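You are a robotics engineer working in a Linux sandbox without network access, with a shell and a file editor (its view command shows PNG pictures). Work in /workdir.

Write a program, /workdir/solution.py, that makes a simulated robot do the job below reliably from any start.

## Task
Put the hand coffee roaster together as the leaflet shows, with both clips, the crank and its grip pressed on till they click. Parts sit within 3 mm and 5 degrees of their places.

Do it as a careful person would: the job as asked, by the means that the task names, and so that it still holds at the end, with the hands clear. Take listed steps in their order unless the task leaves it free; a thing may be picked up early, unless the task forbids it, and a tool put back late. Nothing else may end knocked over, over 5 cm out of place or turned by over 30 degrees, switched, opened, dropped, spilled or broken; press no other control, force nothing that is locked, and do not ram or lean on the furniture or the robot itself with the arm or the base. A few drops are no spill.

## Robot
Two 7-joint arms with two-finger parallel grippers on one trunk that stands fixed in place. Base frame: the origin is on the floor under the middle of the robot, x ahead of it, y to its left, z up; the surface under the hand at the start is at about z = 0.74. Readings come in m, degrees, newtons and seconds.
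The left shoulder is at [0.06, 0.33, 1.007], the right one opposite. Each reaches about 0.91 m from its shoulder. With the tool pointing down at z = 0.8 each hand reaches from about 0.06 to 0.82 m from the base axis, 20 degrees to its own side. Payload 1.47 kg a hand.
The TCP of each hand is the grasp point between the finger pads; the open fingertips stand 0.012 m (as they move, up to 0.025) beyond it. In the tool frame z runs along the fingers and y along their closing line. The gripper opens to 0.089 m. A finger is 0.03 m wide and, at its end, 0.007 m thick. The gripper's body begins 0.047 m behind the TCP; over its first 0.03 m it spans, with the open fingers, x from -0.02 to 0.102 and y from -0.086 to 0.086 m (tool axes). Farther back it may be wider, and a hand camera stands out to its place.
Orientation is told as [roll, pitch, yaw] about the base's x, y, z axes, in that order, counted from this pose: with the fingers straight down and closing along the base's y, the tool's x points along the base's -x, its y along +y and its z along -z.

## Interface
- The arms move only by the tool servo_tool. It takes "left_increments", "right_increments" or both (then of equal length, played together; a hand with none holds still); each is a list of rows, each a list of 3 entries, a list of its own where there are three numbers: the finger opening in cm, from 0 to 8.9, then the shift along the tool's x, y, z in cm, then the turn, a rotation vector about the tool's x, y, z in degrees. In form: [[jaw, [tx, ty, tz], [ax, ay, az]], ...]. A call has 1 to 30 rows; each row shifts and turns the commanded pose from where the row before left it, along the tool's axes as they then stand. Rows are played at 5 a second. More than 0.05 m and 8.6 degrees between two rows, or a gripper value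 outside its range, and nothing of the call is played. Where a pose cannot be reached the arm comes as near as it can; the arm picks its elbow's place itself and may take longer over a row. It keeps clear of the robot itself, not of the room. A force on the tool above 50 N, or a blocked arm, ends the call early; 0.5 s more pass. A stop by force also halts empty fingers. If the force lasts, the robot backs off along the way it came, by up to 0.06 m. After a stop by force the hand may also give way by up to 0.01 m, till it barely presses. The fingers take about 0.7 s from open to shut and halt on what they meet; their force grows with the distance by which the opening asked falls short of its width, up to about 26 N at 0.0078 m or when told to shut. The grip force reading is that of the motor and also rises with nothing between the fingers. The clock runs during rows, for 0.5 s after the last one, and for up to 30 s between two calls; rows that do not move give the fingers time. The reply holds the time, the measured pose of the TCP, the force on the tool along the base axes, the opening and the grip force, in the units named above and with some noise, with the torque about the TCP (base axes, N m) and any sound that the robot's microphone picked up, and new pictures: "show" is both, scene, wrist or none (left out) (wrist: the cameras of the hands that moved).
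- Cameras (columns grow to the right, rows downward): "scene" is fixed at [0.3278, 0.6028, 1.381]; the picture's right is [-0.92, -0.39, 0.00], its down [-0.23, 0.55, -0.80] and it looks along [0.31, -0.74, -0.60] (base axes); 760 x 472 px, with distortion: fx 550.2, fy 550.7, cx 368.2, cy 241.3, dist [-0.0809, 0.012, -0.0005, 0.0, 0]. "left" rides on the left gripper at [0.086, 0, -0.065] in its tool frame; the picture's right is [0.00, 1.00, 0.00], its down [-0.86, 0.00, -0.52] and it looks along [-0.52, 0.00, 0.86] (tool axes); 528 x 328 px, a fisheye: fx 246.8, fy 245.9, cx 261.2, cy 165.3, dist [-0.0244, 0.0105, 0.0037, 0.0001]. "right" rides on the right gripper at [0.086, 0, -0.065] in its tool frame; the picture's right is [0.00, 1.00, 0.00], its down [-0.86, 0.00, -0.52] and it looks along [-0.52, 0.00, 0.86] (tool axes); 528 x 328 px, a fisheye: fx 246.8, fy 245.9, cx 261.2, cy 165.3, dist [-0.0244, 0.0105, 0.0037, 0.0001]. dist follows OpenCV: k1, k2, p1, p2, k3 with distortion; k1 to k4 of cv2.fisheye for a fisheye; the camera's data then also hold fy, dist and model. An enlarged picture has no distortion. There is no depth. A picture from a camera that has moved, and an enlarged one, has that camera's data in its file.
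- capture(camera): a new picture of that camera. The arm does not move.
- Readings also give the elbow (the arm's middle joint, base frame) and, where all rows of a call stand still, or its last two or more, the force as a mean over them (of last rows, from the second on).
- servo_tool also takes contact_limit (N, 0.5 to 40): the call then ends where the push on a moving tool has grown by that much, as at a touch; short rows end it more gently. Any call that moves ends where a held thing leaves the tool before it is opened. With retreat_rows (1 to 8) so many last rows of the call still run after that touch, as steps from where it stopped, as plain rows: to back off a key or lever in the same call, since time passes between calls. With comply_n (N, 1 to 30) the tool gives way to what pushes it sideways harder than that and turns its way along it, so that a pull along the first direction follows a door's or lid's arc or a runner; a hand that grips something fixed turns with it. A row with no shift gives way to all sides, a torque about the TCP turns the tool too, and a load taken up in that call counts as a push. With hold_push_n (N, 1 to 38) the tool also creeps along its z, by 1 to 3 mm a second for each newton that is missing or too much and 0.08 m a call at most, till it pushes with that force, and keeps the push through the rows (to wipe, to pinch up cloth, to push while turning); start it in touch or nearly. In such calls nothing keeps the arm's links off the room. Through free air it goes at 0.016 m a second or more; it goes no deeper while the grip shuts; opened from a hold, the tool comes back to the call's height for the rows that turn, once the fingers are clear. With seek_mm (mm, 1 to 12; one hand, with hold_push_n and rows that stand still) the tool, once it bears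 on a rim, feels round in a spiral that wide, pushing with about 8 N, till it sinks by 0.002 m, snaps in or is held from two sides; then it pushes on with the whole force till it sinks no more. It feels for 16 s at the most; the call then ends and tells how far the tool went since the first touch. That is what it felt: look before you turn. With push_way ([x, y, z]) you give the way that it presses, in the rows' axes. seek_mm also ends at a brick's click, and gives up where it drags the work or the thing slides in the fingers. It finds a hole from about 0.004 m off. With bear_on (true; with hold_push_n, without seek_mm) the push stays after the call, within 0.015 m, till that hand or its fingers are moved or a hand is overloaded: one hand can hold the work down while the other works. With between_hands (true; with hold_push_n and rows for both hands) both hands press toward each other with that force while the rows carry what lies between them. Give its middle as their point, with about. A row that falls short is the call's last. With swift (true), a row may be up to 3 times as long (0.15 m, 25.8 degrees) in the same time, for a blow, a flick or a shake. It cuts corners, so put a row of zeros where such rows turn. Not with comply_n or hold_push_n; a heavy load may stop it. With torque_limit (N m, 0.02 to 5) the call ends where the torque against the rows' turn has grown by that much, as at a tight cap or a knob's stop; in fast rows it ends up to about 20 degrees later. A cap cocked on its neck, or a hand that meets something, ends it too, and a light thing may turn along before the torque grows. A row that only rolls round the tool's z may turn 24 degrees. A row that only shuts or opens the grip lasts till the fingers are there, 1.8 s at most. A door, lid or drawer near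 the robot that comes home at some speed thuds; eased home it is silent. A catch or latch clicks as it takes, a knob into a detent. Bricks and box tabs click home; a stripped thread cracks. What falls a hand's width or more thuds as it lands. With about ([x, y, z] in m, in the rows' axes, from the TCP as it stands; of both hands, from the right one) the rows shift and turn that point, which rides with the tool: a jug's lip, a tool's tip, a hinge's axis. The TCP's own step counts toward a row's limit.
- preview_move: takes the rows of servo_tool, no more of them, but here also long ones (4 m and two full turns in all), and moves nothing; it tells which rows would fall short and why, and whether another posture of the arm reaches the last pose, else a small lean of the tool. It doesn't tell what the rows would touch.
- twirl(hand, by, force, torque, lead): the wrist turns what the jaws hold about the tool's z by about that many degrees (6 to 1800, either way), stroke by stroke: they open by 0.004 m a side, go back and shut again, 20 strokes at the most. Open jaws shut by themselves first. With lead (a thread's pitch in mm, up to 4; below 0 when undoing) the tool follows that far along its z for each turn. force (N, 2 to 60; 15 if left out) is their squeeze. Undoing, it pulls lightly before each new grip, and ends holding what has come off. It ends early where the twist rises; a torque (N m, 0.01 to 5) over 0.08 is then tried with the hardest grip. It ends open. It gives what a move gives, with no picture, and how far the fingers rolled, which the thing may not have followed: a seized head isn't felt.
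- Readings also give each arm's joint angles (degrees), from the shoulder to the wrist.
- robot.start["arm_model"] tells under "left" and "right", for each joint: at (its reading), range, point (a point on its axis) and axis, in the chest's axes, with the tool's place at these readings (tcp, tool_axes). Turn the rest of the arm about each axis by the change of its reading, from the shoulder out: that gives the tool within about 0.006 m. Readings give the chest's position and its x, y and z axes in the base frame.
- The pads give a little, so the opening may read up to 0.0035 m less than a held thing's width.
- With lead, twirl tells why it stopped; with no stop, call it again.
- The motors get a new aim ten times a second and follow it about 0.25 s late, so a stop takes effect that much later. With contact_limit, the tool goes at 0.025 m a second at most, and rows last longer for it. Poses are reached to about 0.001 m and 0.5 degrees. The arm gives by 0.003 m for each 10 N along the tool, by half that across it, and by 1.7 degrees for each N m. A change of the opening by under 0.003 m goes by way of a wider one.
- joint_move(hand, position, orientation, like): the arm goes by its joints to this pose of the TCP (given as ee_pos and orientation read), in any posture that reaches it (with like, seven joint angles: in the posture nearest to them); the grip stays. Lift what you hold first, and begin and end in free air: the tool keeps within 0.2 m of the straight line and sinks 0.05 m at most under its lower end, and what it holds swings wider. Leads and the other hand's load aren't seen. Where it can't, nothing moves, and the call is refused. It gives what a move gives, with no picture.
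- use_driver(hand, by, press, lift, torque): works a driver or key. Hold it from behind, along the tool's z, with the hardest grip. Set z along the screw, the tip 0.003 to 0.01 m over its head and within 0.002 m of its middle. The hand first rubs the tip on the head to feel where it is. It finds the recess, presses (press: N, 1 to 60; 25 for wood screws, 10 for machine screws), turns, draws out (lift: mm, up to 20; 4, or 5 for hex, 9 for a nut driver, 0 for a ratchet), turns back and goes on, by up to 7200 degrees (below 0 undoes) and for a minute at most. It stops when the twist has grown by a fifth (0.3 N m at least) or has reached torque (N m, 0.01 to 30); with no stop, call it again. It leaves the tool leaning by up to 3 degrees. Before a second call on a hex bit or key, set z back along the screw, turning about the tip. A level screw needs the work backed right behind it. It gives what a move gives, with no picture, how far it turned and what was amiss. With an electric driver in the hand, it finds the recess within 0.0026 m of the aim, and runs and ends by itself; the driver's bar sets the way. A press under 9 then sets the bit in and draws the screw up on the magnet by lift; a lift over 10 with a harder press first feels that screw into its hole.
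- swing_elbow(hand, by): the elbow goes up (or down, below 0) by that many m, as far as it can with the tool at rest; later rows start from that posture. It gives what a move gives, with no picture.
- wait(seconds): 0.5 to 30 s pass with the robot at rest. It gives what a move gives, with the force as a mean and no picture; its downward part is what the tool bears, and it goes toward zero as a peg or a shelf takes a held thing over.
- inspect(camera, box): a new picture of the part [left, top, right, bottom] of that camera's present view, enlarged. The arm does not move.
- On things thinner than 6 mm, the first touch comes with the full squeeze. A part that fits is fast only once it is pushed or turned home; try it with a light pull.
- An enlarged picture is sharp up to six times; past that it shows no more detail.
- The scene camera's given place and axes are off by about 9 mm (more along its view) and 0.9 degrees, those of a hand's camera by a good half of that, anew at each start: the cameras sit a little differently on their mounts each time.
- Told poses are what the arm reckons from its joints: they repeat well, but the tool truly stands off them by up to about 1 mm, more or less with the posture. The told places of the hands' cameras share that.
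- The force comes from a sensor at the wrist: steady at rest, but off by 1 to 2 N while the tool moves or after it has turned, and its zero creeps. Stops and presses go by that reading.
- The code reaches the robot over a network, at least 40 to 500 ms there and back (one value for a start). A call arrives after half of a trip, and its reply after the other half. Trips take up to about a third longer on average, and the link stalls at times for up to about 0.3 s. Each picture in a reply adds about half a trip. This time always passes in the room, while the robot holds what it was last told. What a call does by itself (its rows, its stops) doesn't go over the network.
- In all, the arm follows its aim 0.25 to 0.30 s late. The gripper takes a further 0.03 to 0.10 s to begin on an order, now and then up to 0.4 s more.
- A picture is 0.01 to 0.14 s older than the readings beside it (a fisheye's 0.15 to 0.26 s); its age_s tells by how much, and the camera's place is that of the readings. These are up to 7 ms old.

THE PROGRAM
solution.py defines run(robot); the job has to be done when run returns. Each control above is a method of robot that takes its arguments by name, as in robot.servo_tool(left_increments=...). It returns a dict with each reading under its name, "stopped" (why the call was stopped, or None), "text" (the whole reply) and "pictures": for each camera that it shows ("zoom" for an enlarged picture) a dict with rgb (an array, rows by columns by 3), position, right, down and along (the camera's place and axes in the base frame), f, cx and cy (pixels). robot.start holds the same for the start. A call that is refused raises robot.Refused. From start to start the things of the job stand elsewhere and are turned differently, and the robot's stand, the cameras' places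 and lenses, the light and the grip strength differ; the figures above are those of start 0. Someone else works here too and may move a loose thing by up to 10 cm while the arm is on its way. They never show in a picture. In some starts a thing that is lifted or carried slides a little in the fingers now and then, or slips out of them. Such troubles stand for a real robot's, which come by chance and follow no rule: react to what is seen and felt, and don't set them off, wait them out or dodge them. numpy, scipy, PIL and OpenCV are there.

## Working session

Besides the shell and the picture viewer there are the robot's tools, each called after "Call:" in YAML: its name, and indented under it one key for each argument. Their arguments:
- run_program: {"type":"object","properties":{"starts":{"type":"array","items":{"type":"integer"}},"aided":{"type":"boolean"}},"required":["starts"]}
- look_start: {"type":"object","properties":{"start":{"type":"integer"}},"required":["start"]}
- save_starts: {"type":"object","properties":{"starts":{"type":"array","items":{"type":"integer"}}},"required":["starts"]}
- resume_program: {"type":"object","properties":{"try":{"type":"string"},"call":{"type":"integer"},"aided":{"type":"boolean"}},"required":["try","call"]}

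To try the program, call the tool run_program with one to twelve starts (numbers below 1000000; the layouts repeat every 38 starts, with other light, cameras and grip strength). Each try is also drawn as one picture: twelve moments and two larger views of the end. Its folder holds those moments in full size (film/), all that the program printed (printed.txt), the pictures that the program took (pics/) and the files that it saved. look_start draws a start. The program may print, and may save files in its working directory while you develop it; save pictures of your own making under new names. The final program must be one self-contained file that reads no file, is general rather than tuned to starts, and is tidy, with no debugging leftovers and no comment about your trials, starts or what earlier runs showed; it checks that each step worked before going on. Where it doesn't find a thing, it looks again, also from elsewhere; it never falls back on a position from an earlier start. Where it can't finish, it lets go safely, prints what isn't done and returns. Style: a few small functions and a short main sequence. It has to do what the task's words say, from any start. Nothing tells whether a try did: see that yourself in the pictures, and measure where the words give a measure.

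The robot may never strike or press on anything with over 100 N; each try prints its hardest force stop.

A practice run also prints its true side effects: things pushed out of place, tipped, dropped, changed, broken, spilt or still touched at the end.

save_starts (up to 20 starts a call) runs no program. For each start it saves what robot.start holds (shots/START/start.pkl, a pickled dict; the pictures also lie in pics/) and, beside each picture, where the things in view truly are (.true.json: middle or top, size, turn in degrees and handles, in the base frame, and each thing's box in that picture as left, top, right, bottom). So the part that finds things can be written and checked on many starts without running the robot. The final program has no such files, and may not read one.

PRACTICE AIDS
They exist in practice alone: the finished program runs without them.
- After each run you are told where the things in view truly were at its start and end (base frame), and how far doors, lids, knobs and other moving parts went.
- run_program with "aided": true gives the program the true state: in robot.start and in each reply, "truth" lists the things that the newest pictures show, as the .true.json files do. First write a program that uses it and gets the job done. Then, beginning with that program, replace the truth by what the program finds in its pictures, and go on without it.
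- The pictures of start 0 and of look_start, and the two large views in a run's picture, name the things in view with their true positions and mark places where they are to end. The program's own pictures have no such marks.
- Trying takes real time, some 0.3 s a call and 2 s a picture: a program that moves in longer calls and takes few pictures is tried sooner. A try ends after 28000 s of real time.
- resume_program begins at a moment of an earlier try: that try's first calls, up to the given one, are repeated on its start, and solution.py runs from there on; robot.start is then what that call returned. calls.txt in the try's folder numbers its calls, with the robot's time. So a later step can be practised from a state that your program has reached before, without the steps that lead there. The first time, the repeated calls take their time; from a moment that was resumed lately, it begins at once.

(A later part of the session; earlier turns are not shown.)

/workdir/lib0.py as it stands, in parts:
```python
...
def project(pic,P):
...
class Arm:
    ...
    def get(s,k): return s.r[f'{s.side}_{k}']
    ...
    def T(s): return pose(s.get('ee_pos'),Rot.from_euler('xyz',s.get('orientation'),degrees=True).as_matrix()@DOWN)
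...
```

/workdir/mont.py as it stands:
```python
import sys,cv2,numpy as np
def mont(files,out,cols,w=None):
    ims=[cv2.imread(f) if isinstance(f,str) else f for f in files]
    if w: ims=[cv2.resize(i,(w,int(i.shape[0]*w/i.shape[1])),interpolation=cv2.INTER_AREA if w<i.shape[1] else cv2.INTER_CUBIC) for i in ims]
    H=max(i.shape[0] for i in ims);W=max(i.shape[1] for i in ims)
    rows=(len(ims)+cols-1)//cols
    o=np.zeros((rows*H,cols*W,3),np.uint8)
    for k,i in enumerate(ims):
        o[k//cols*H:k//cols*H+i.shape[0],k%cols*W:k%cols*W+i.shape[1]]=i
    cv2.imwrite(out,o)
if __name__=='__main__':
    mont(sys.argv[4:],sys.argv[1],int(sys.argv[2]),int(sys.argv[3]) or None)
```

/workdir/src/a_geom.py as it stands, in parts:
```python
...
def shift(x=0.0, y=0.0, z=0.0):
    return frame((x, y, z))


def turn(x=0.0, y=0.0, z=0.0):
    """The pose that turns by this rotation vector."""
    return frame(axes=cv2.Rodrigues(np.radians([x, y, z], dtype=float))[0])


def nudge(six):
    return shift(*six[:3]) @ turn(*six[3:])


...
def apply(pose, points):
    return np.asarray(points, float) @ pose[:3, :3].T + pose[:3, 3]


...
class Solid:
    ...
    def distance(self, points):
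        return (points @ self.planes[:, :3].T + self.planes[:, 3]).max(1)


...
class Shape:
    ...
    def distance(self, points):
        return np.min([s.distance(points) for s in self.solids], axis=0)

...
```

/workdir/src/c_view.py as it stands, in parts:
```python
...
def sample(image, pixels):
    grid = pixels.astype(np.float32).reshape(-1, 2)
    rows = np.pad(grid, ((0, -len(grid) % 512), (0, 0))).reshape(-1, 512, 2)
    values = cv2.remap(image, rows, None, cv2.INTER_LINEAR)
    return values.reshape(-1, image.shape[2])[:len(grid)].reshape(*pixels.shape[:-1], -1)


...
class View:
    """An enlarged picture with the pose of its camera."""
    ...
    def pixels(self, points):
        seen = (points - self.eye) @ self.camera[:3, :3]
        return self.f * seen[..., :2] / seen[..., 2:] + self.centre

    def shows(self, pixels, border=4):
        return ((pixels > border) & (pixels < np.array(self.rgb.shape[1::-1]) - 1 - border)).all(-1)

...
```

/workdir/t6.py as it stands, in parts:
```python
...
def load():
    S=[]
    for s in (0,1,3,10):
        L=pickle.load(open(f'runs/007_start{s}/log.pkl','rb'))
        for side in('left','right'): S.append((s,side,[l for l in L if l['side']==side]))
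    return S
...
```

View /workdir/v/a.png

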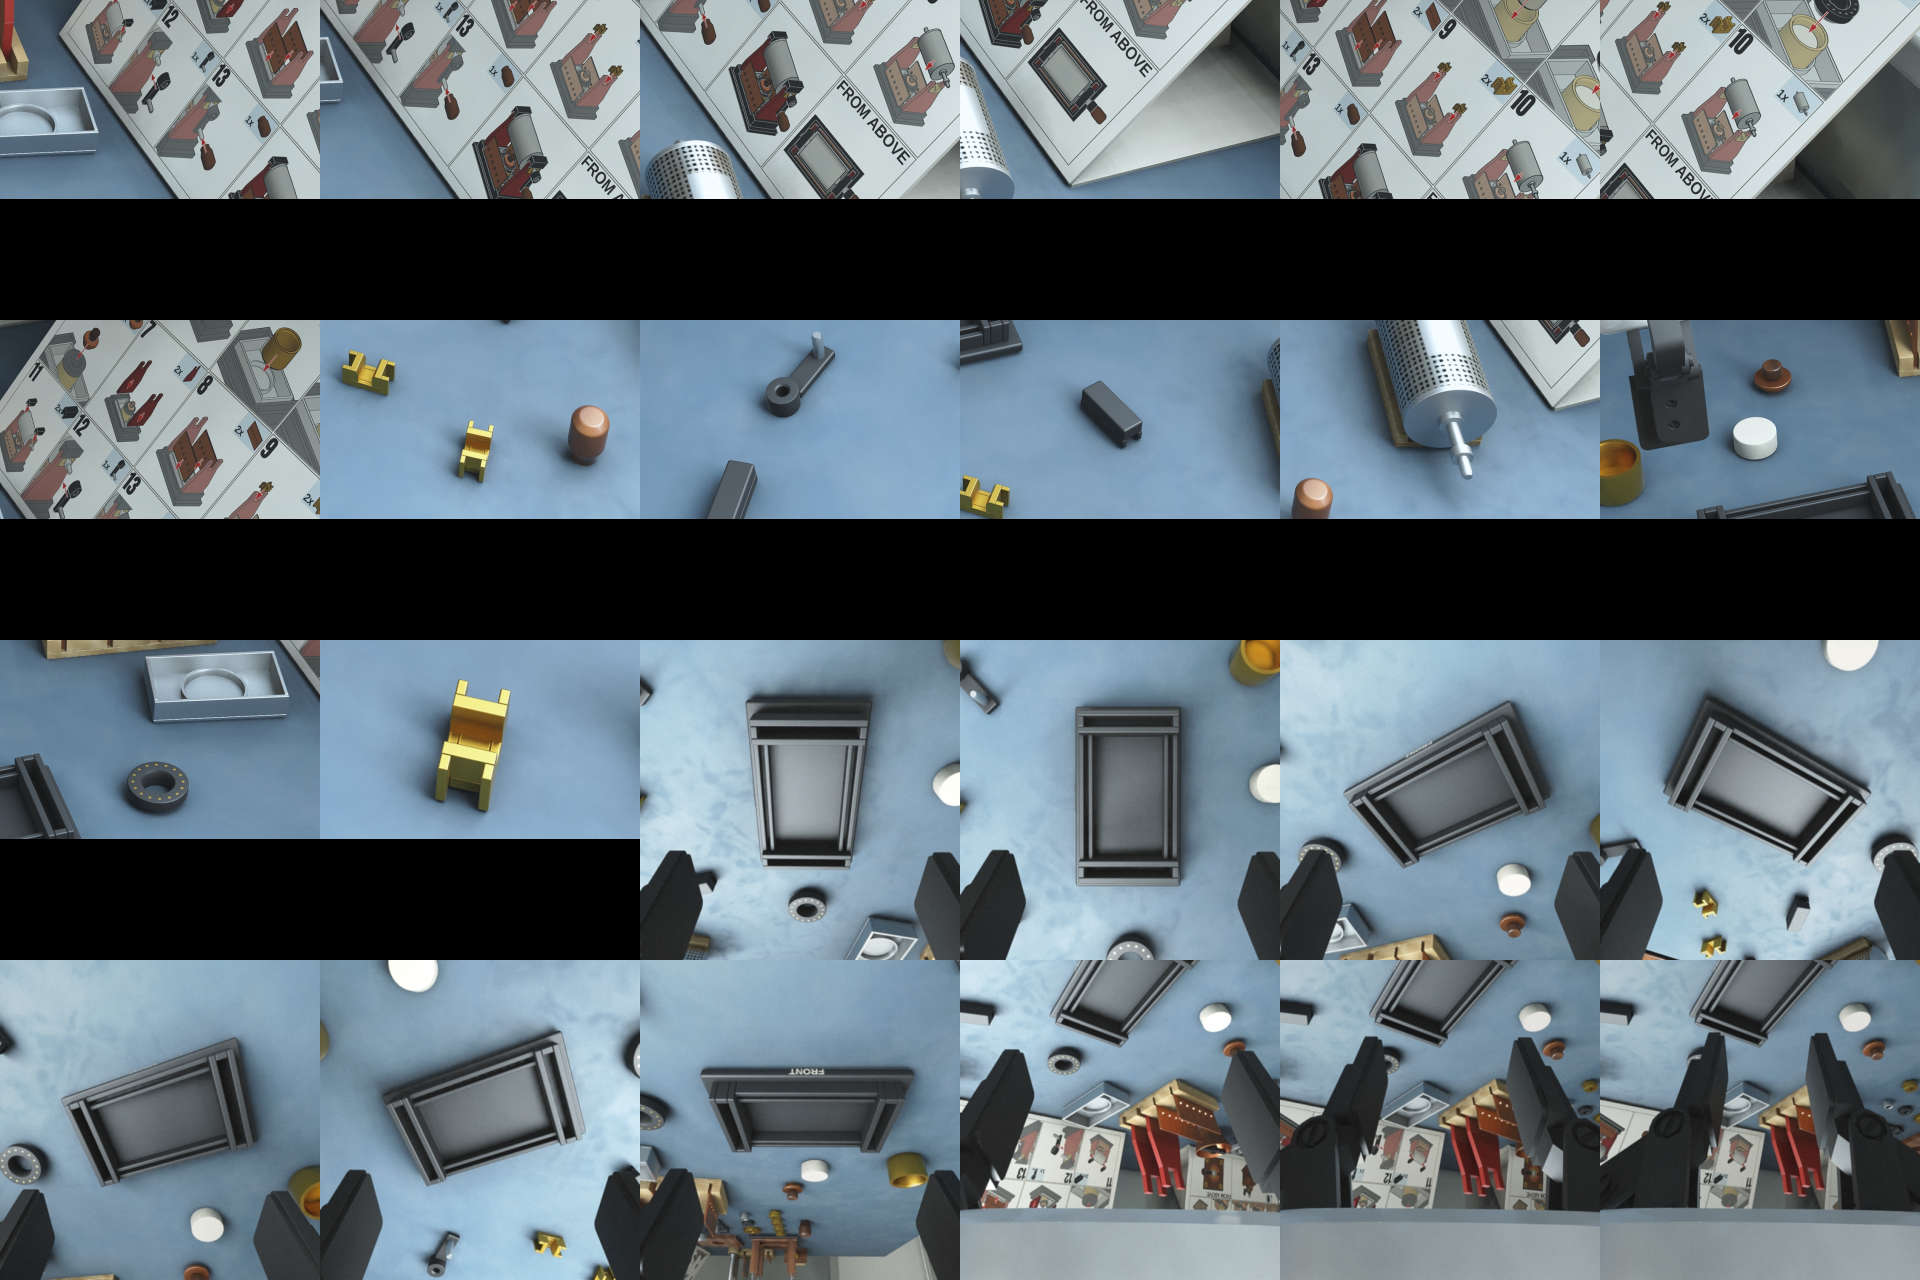

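```bash
cd /workdir && export OMP_NUM_THREADS=1 OPENBLAS_NUM_THREADS=1 && cat > t9.py <<'E'
from dev2 import *
import json,lib0
# colours of parts in the start pictures of both hand cameras
top={'cup':(20.5,28),'wick':(8,17),'ring':(15,14),'lid':(12,9),'shield':(0,50),'stand':(0,85),'bearing':(0,5),'clip':(0,18),'drum':(0,61),'pan':(0,3),'base':(0,10),'crank':(0,6)}
out={}
for s in range(20):
    st=pickle.load(open(f'shots/{s}/start.pkl','rb'))
    for side in('left','right'):
        pic=st['pictures'][side];rgb=pic['rgb'].astype(float);T=np.log(rgb+25)
        th=json.load(open(f'shots/{s}/pics/000_{side}.true.json'))['things']
        g=np.array([[x,y,.74] for x in np.arange(.3,.75,.01) for y in np.arange(-.3,.3,.01)]);px=lib0.project(pic,g);ok=(px[:,0]>0)&(px[:,0]<527)&(px[:,1]>0)&(px[:,1]<230)
        c=T[px[ok,1].astype(int),px[ok,0].astype(int)]
        w=c[:,0]-c[:,2];gg=c[:,1]-(c[:,0]+c[:,2])/2
        print(s,side,'table warmth',np.percentile(w,[5,25,50,75,90]).round(2),'green',np.median(gg).round(2),'lum',np.exp(np.percentile(c[:,1],[5,50,95])).round()-25)
E
python3 t9.py
```

```text
0 left table warmth [-0.21 -0.19 -0.16 -0.12 -0.03] green 0.02 lum [ 45. 105. 155.]
0 right table warmth [-0.15 -0.12 -0.09  0.    0.41] green 0.02 lum [  1.  87. 147.]
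1 left table warmth [-0.3  -0.27 -0.24 -0.18 -0.09] green 0.02 lum [ 47. 147. 183.]
1 right table warmth [-0.31 -0.28 -0.24 -0.17 -0.06] green 0.03 lum [ 61. 148. 204.]
2 left table warmth [-0.3  -0.25 -0.19 -0.09  0.29] green 0.03 lum [ 57. 177. 214.]
2 right table warmth [-0.24 -0.19 -0.12 -0.    0.3 ] green 0.01 lum [ 57. 173. 232.]
3 left table warmth [-0.32 -0.28 -0.15 -0.04  0.25] green 0.02 lum [ 55. 170. 255.]
3 right table warmth [-0.31 -0.24 -0.13 -0.05  0.13] green 0.02 lum [ 61. 180. 253.]
4 left table warmth [-0.34 -0.3  -0.24 -0.17 -0.08] green 0.0 lum [ 47.  86. 157.]
4 right table warmth [-0.42 -0.39 -0.3  -0.22 -0.13] green 0.0 lum [ 46. 112. 186.]
5 left table warmth [-0.25 -0.23 -0.18 -0.08  0.15] green 0.02 lum [ 75. 206. 250.]
5 right table warmth [-0.27 -0.23 -0.18 -0.11  0.01] green 0.02 lum [ 74. 187. 252.]
6 left table warmth [-0.31 -0.26 -0.19 -0.07  0.  ] green 0.02 lum [ 50. 145. 245.]
6 right table warmth [-0.41 -0.37 -0.26 -0.17 -0.01] green 0.04 lum [ 56. 156. 255.]
7 left table warmth [-0.36 -0.31 -0.27 -0.2  -0.07] green 0.05 lum [ 53. 128. 240.]
7 right table warmth [-0.34 -0.25 -0.19 -0.13 -0.09] green 0.04 lum [ 49. 107. 183.]
8 left table warmth [-0.26 -0.23 -0.18 -0.09  0.04] green 0.03 lum [ 41. 146. 233.]
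8 right table warmth [-0.28 -0.23 -0.16 -0.07  0.11] green 0.05 lum [ 51. 188. 255.]
9 left table warmth [-0.34 -0.31 -0.26 -0.2  -0.03] green 0.02 lum [ 48. 159. 217.]
9 right table warmth [-0.33 -0.29 -0.22 -0.14 -0.03] green 0.02 lum [ 56. 153. 233.]
10 left table warmth [-0.37 -0.31 -0.23 -0.11  0.16] green 0.02 lum [ 30.  67. 191.]
10 right table warmth [-0.43 -0.29 -0.21 -0.14  0.18] green 0.01 lum [ 36.  90. 214.]
11 left table warmth [-0.39 -0.36 -0.29 -0.15  0.16] green 0.03 lum [ 30. 123. 213.]
11 right table warmth [-0.31 -0.23 -0.14 -0.04  0.27] green 0.04 lum [ 57. 152. 245.]
12 left table warmth [-0.19 -0.15 -0.11 -0.05  0.03] green 0.01 lum [ 87. 205. 238.]
12 right table warmth [-0.29 -0.25 -0.17 -0.11 -0.01] green 0.02 lum [ 47. 152. 206.]
13 left table warmth [-0.16 -0.11 -0.05  0.02  0.3 ] green 0.02 lum [ 49. 151. 226.]
13 right table warmth [-0.23 -0.18 -0.12 -0.01  0.29] green 0.03 lum [ 46. 130. 239.]
14 left table warmth [-0.24 -0.21 -0.16 -0.03  0.09] green 0.02 lum [ 38. 118. 183.]
14 right table warmth [-0.24 -0.21 -0.15 -0.04  0.3 ] green 0.01 lum [ 47. 124. 204.]
15 left table warmth [-0.2  -0.18 -0.16 -0.12  0.  ] green 0.05 lum [ 45. 131. 161.]
15 right table warmth [-0.22 -0.19 -0.17 -0.11  0.21] green 0.04 lum [ 52. 131. 165.]
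16 left table warmth [-0.36 -0.3  -0.25 -0.13  0.03] green 0.03 lum [ 40. 115. 196.]
16 right table warmth [-0.31 -0.24 -0.19 -0.08  0.12] green 0.02 lum [ 42. 129. 230.]
17 left table warmth [-0.33 -0.26 -0.23 -0.15 -0.02] green 0.04 lum [ 41.  72. 163.]
17 right table warmth [-0.32 -0.26 -0.22 -0.1   0.04] green 0.02 lum [ 44.  75. 167.]
18 left table warmth [-0.39 -0.33 -0.25 -0.18  0.  ] green 0.03 lum [ 43. 211. 248.]
18 right table warmth [-0.35 -0.3  -0.2  -0.12  0.01] green 0.01 lum [ 56. 183. 246.]
19 left table warmth [-0.27 -0.23 -0.19 -0.11  0.18] green 0.02 lum [ 44. 167. 219.]
19 right table warmth [-0.34 -0.3  -0.26 -0.17  0.23] green 0.03 lum [ 62. 154. 221.]
```

```bash
cd /workdir && export OMP_NUM_THREADS=1 OPENBLAS_NUM_THREADS=1 && cat > t9.py <<'E'
from dev2 import *
import json
g,C=pickle.load(open('fing2.pkl','rb'))
SH={'base':BASE,'pan':PAN,'cup':CUP,'wick':WICK,'ring':RING,'lid':LID,'stand':STAND,'shield':SHIELD,'bearing':BEARING,'steel drum':DRUM,'clip':CLIP,'crank':CRANK}
def truth(s):
    out={}
    for f in glob.glob(f'shots/{s}/pics/*.true.json'):
        for t in json.load(open(f))['things']:
            k=[k for k in SH if k in t['name']]
            if not k: continue
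            k=k[0];c=1000*np.array(t['centre']);P=shift(c[0],c[1],{'stand':746,'shield':746,'steel drum':773}.get(k,740))@turn(z=t['yaw'])
            P=P@shift(-SH[k].middle[0]);out[(k,tuple(c))]=(k,P)
    return list(out.values())
def tiles(j,s):
    L=pickle.load(open(f'runs/007_start{s}/log.pkl','rb'))
    return [View(l['pic'],nudge(C[2*j+(l['side']=='right')])) for l in L if l['name']=='tile']
if __name__=='__main__':
  res={}
  for j,s in enumerate((0,1,3,10)):
    V=tiles(j,s)
    for k,P in truth(s):
        sh=SH[k];R=np.random.default_rng(0).uniform(sh.low,sh.high,(3000,3));R=R[sh.distance(R)<-.5]
        for v in V:
            px=v.pixels(apply(P,R))
            if v.shows(px).all():
                c=sample(v.tone,px);res.setdefault(k,[]).append([np.median(c[:,0]-c[:,2]),np.median(c[:,0]-c[:,1]),np.exp(np.median(c[:,1]))-25])
  for k,r in res.items(): print(k,len(r),*np.percentile(r,[0,10,50,90,100],axis=0).T)
E
python3 t9.py
```

```text
base 7 [-0.12 -0.11 -0.08 -0.04 -0.  ] [-0.07 -0.06 -0.05 -0.02 -0.01] [ 62.7   63.45  92.91 129.41 144.92]
pan 6 [-0.11 -0.1  -0.07 -0.01 -0.  ] [-0.07 -0.07 -0.04 -0.   -0.  ] [198.44 209.8  225.02 238.41 249.25]
cup 5 [0.23 0.48 0.89 0.93 0.94] [0.04 0.08 0.16 0.22 0.22] [103.75 105.31 117.78 174.99 179.17]
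wick 10 [-0.    0.    0.04  0.06  0.07] [-0.    0.    0.    0.01  0.01] [200.61 210.67 236.01 253.03 253.07]
ring 30 [-0.33 -0.17 -0.07  0.07  0.36] [-0.18 -0.1  -0.04  0.    0.05] [ 73.87  79.38 145.07 188.19 224.69]
lid 10 [0.22 0.23 0.39 0.48 0.55] [0.12 0.13 0.22 0.28 0.31] [ 66.84  68.85  96.82 136.45 144.82]
shield 12 [0.5  0.51 0.58 0.81 0.89] [0.29 0.31 0.35 0.47 0.54] [41.79 42.31 49.34 60.31 75.23]
stand 11 [0.45 0.53 0.63 0.72 0.88] [0.41 0.42 0.53 0.64 0.79] [27.46 27.95 36.68 44.4  46.34]
steel drum 8 [-0.06 -0.06 -0.02  0.06  0.06] [-0.05 -0.05 -0.03  0.01  0.01] [129.08 130.25 157.66 191.45 196.65]
clip 19 [-0.2  -0.17 -0.08  0.    0.03] [-0.1  -0.09 -0.05 -0.    0.01] [ 91.99 101.03 134.01 187.8  254.22]
crank 9 [-0.1  -0.09 -0.08 -0.04 -0.02] [-0.05 -0.05 -0.04 -0.02 -0.02] [ 75.65  75.98 123.75 163.65 203.61]
```

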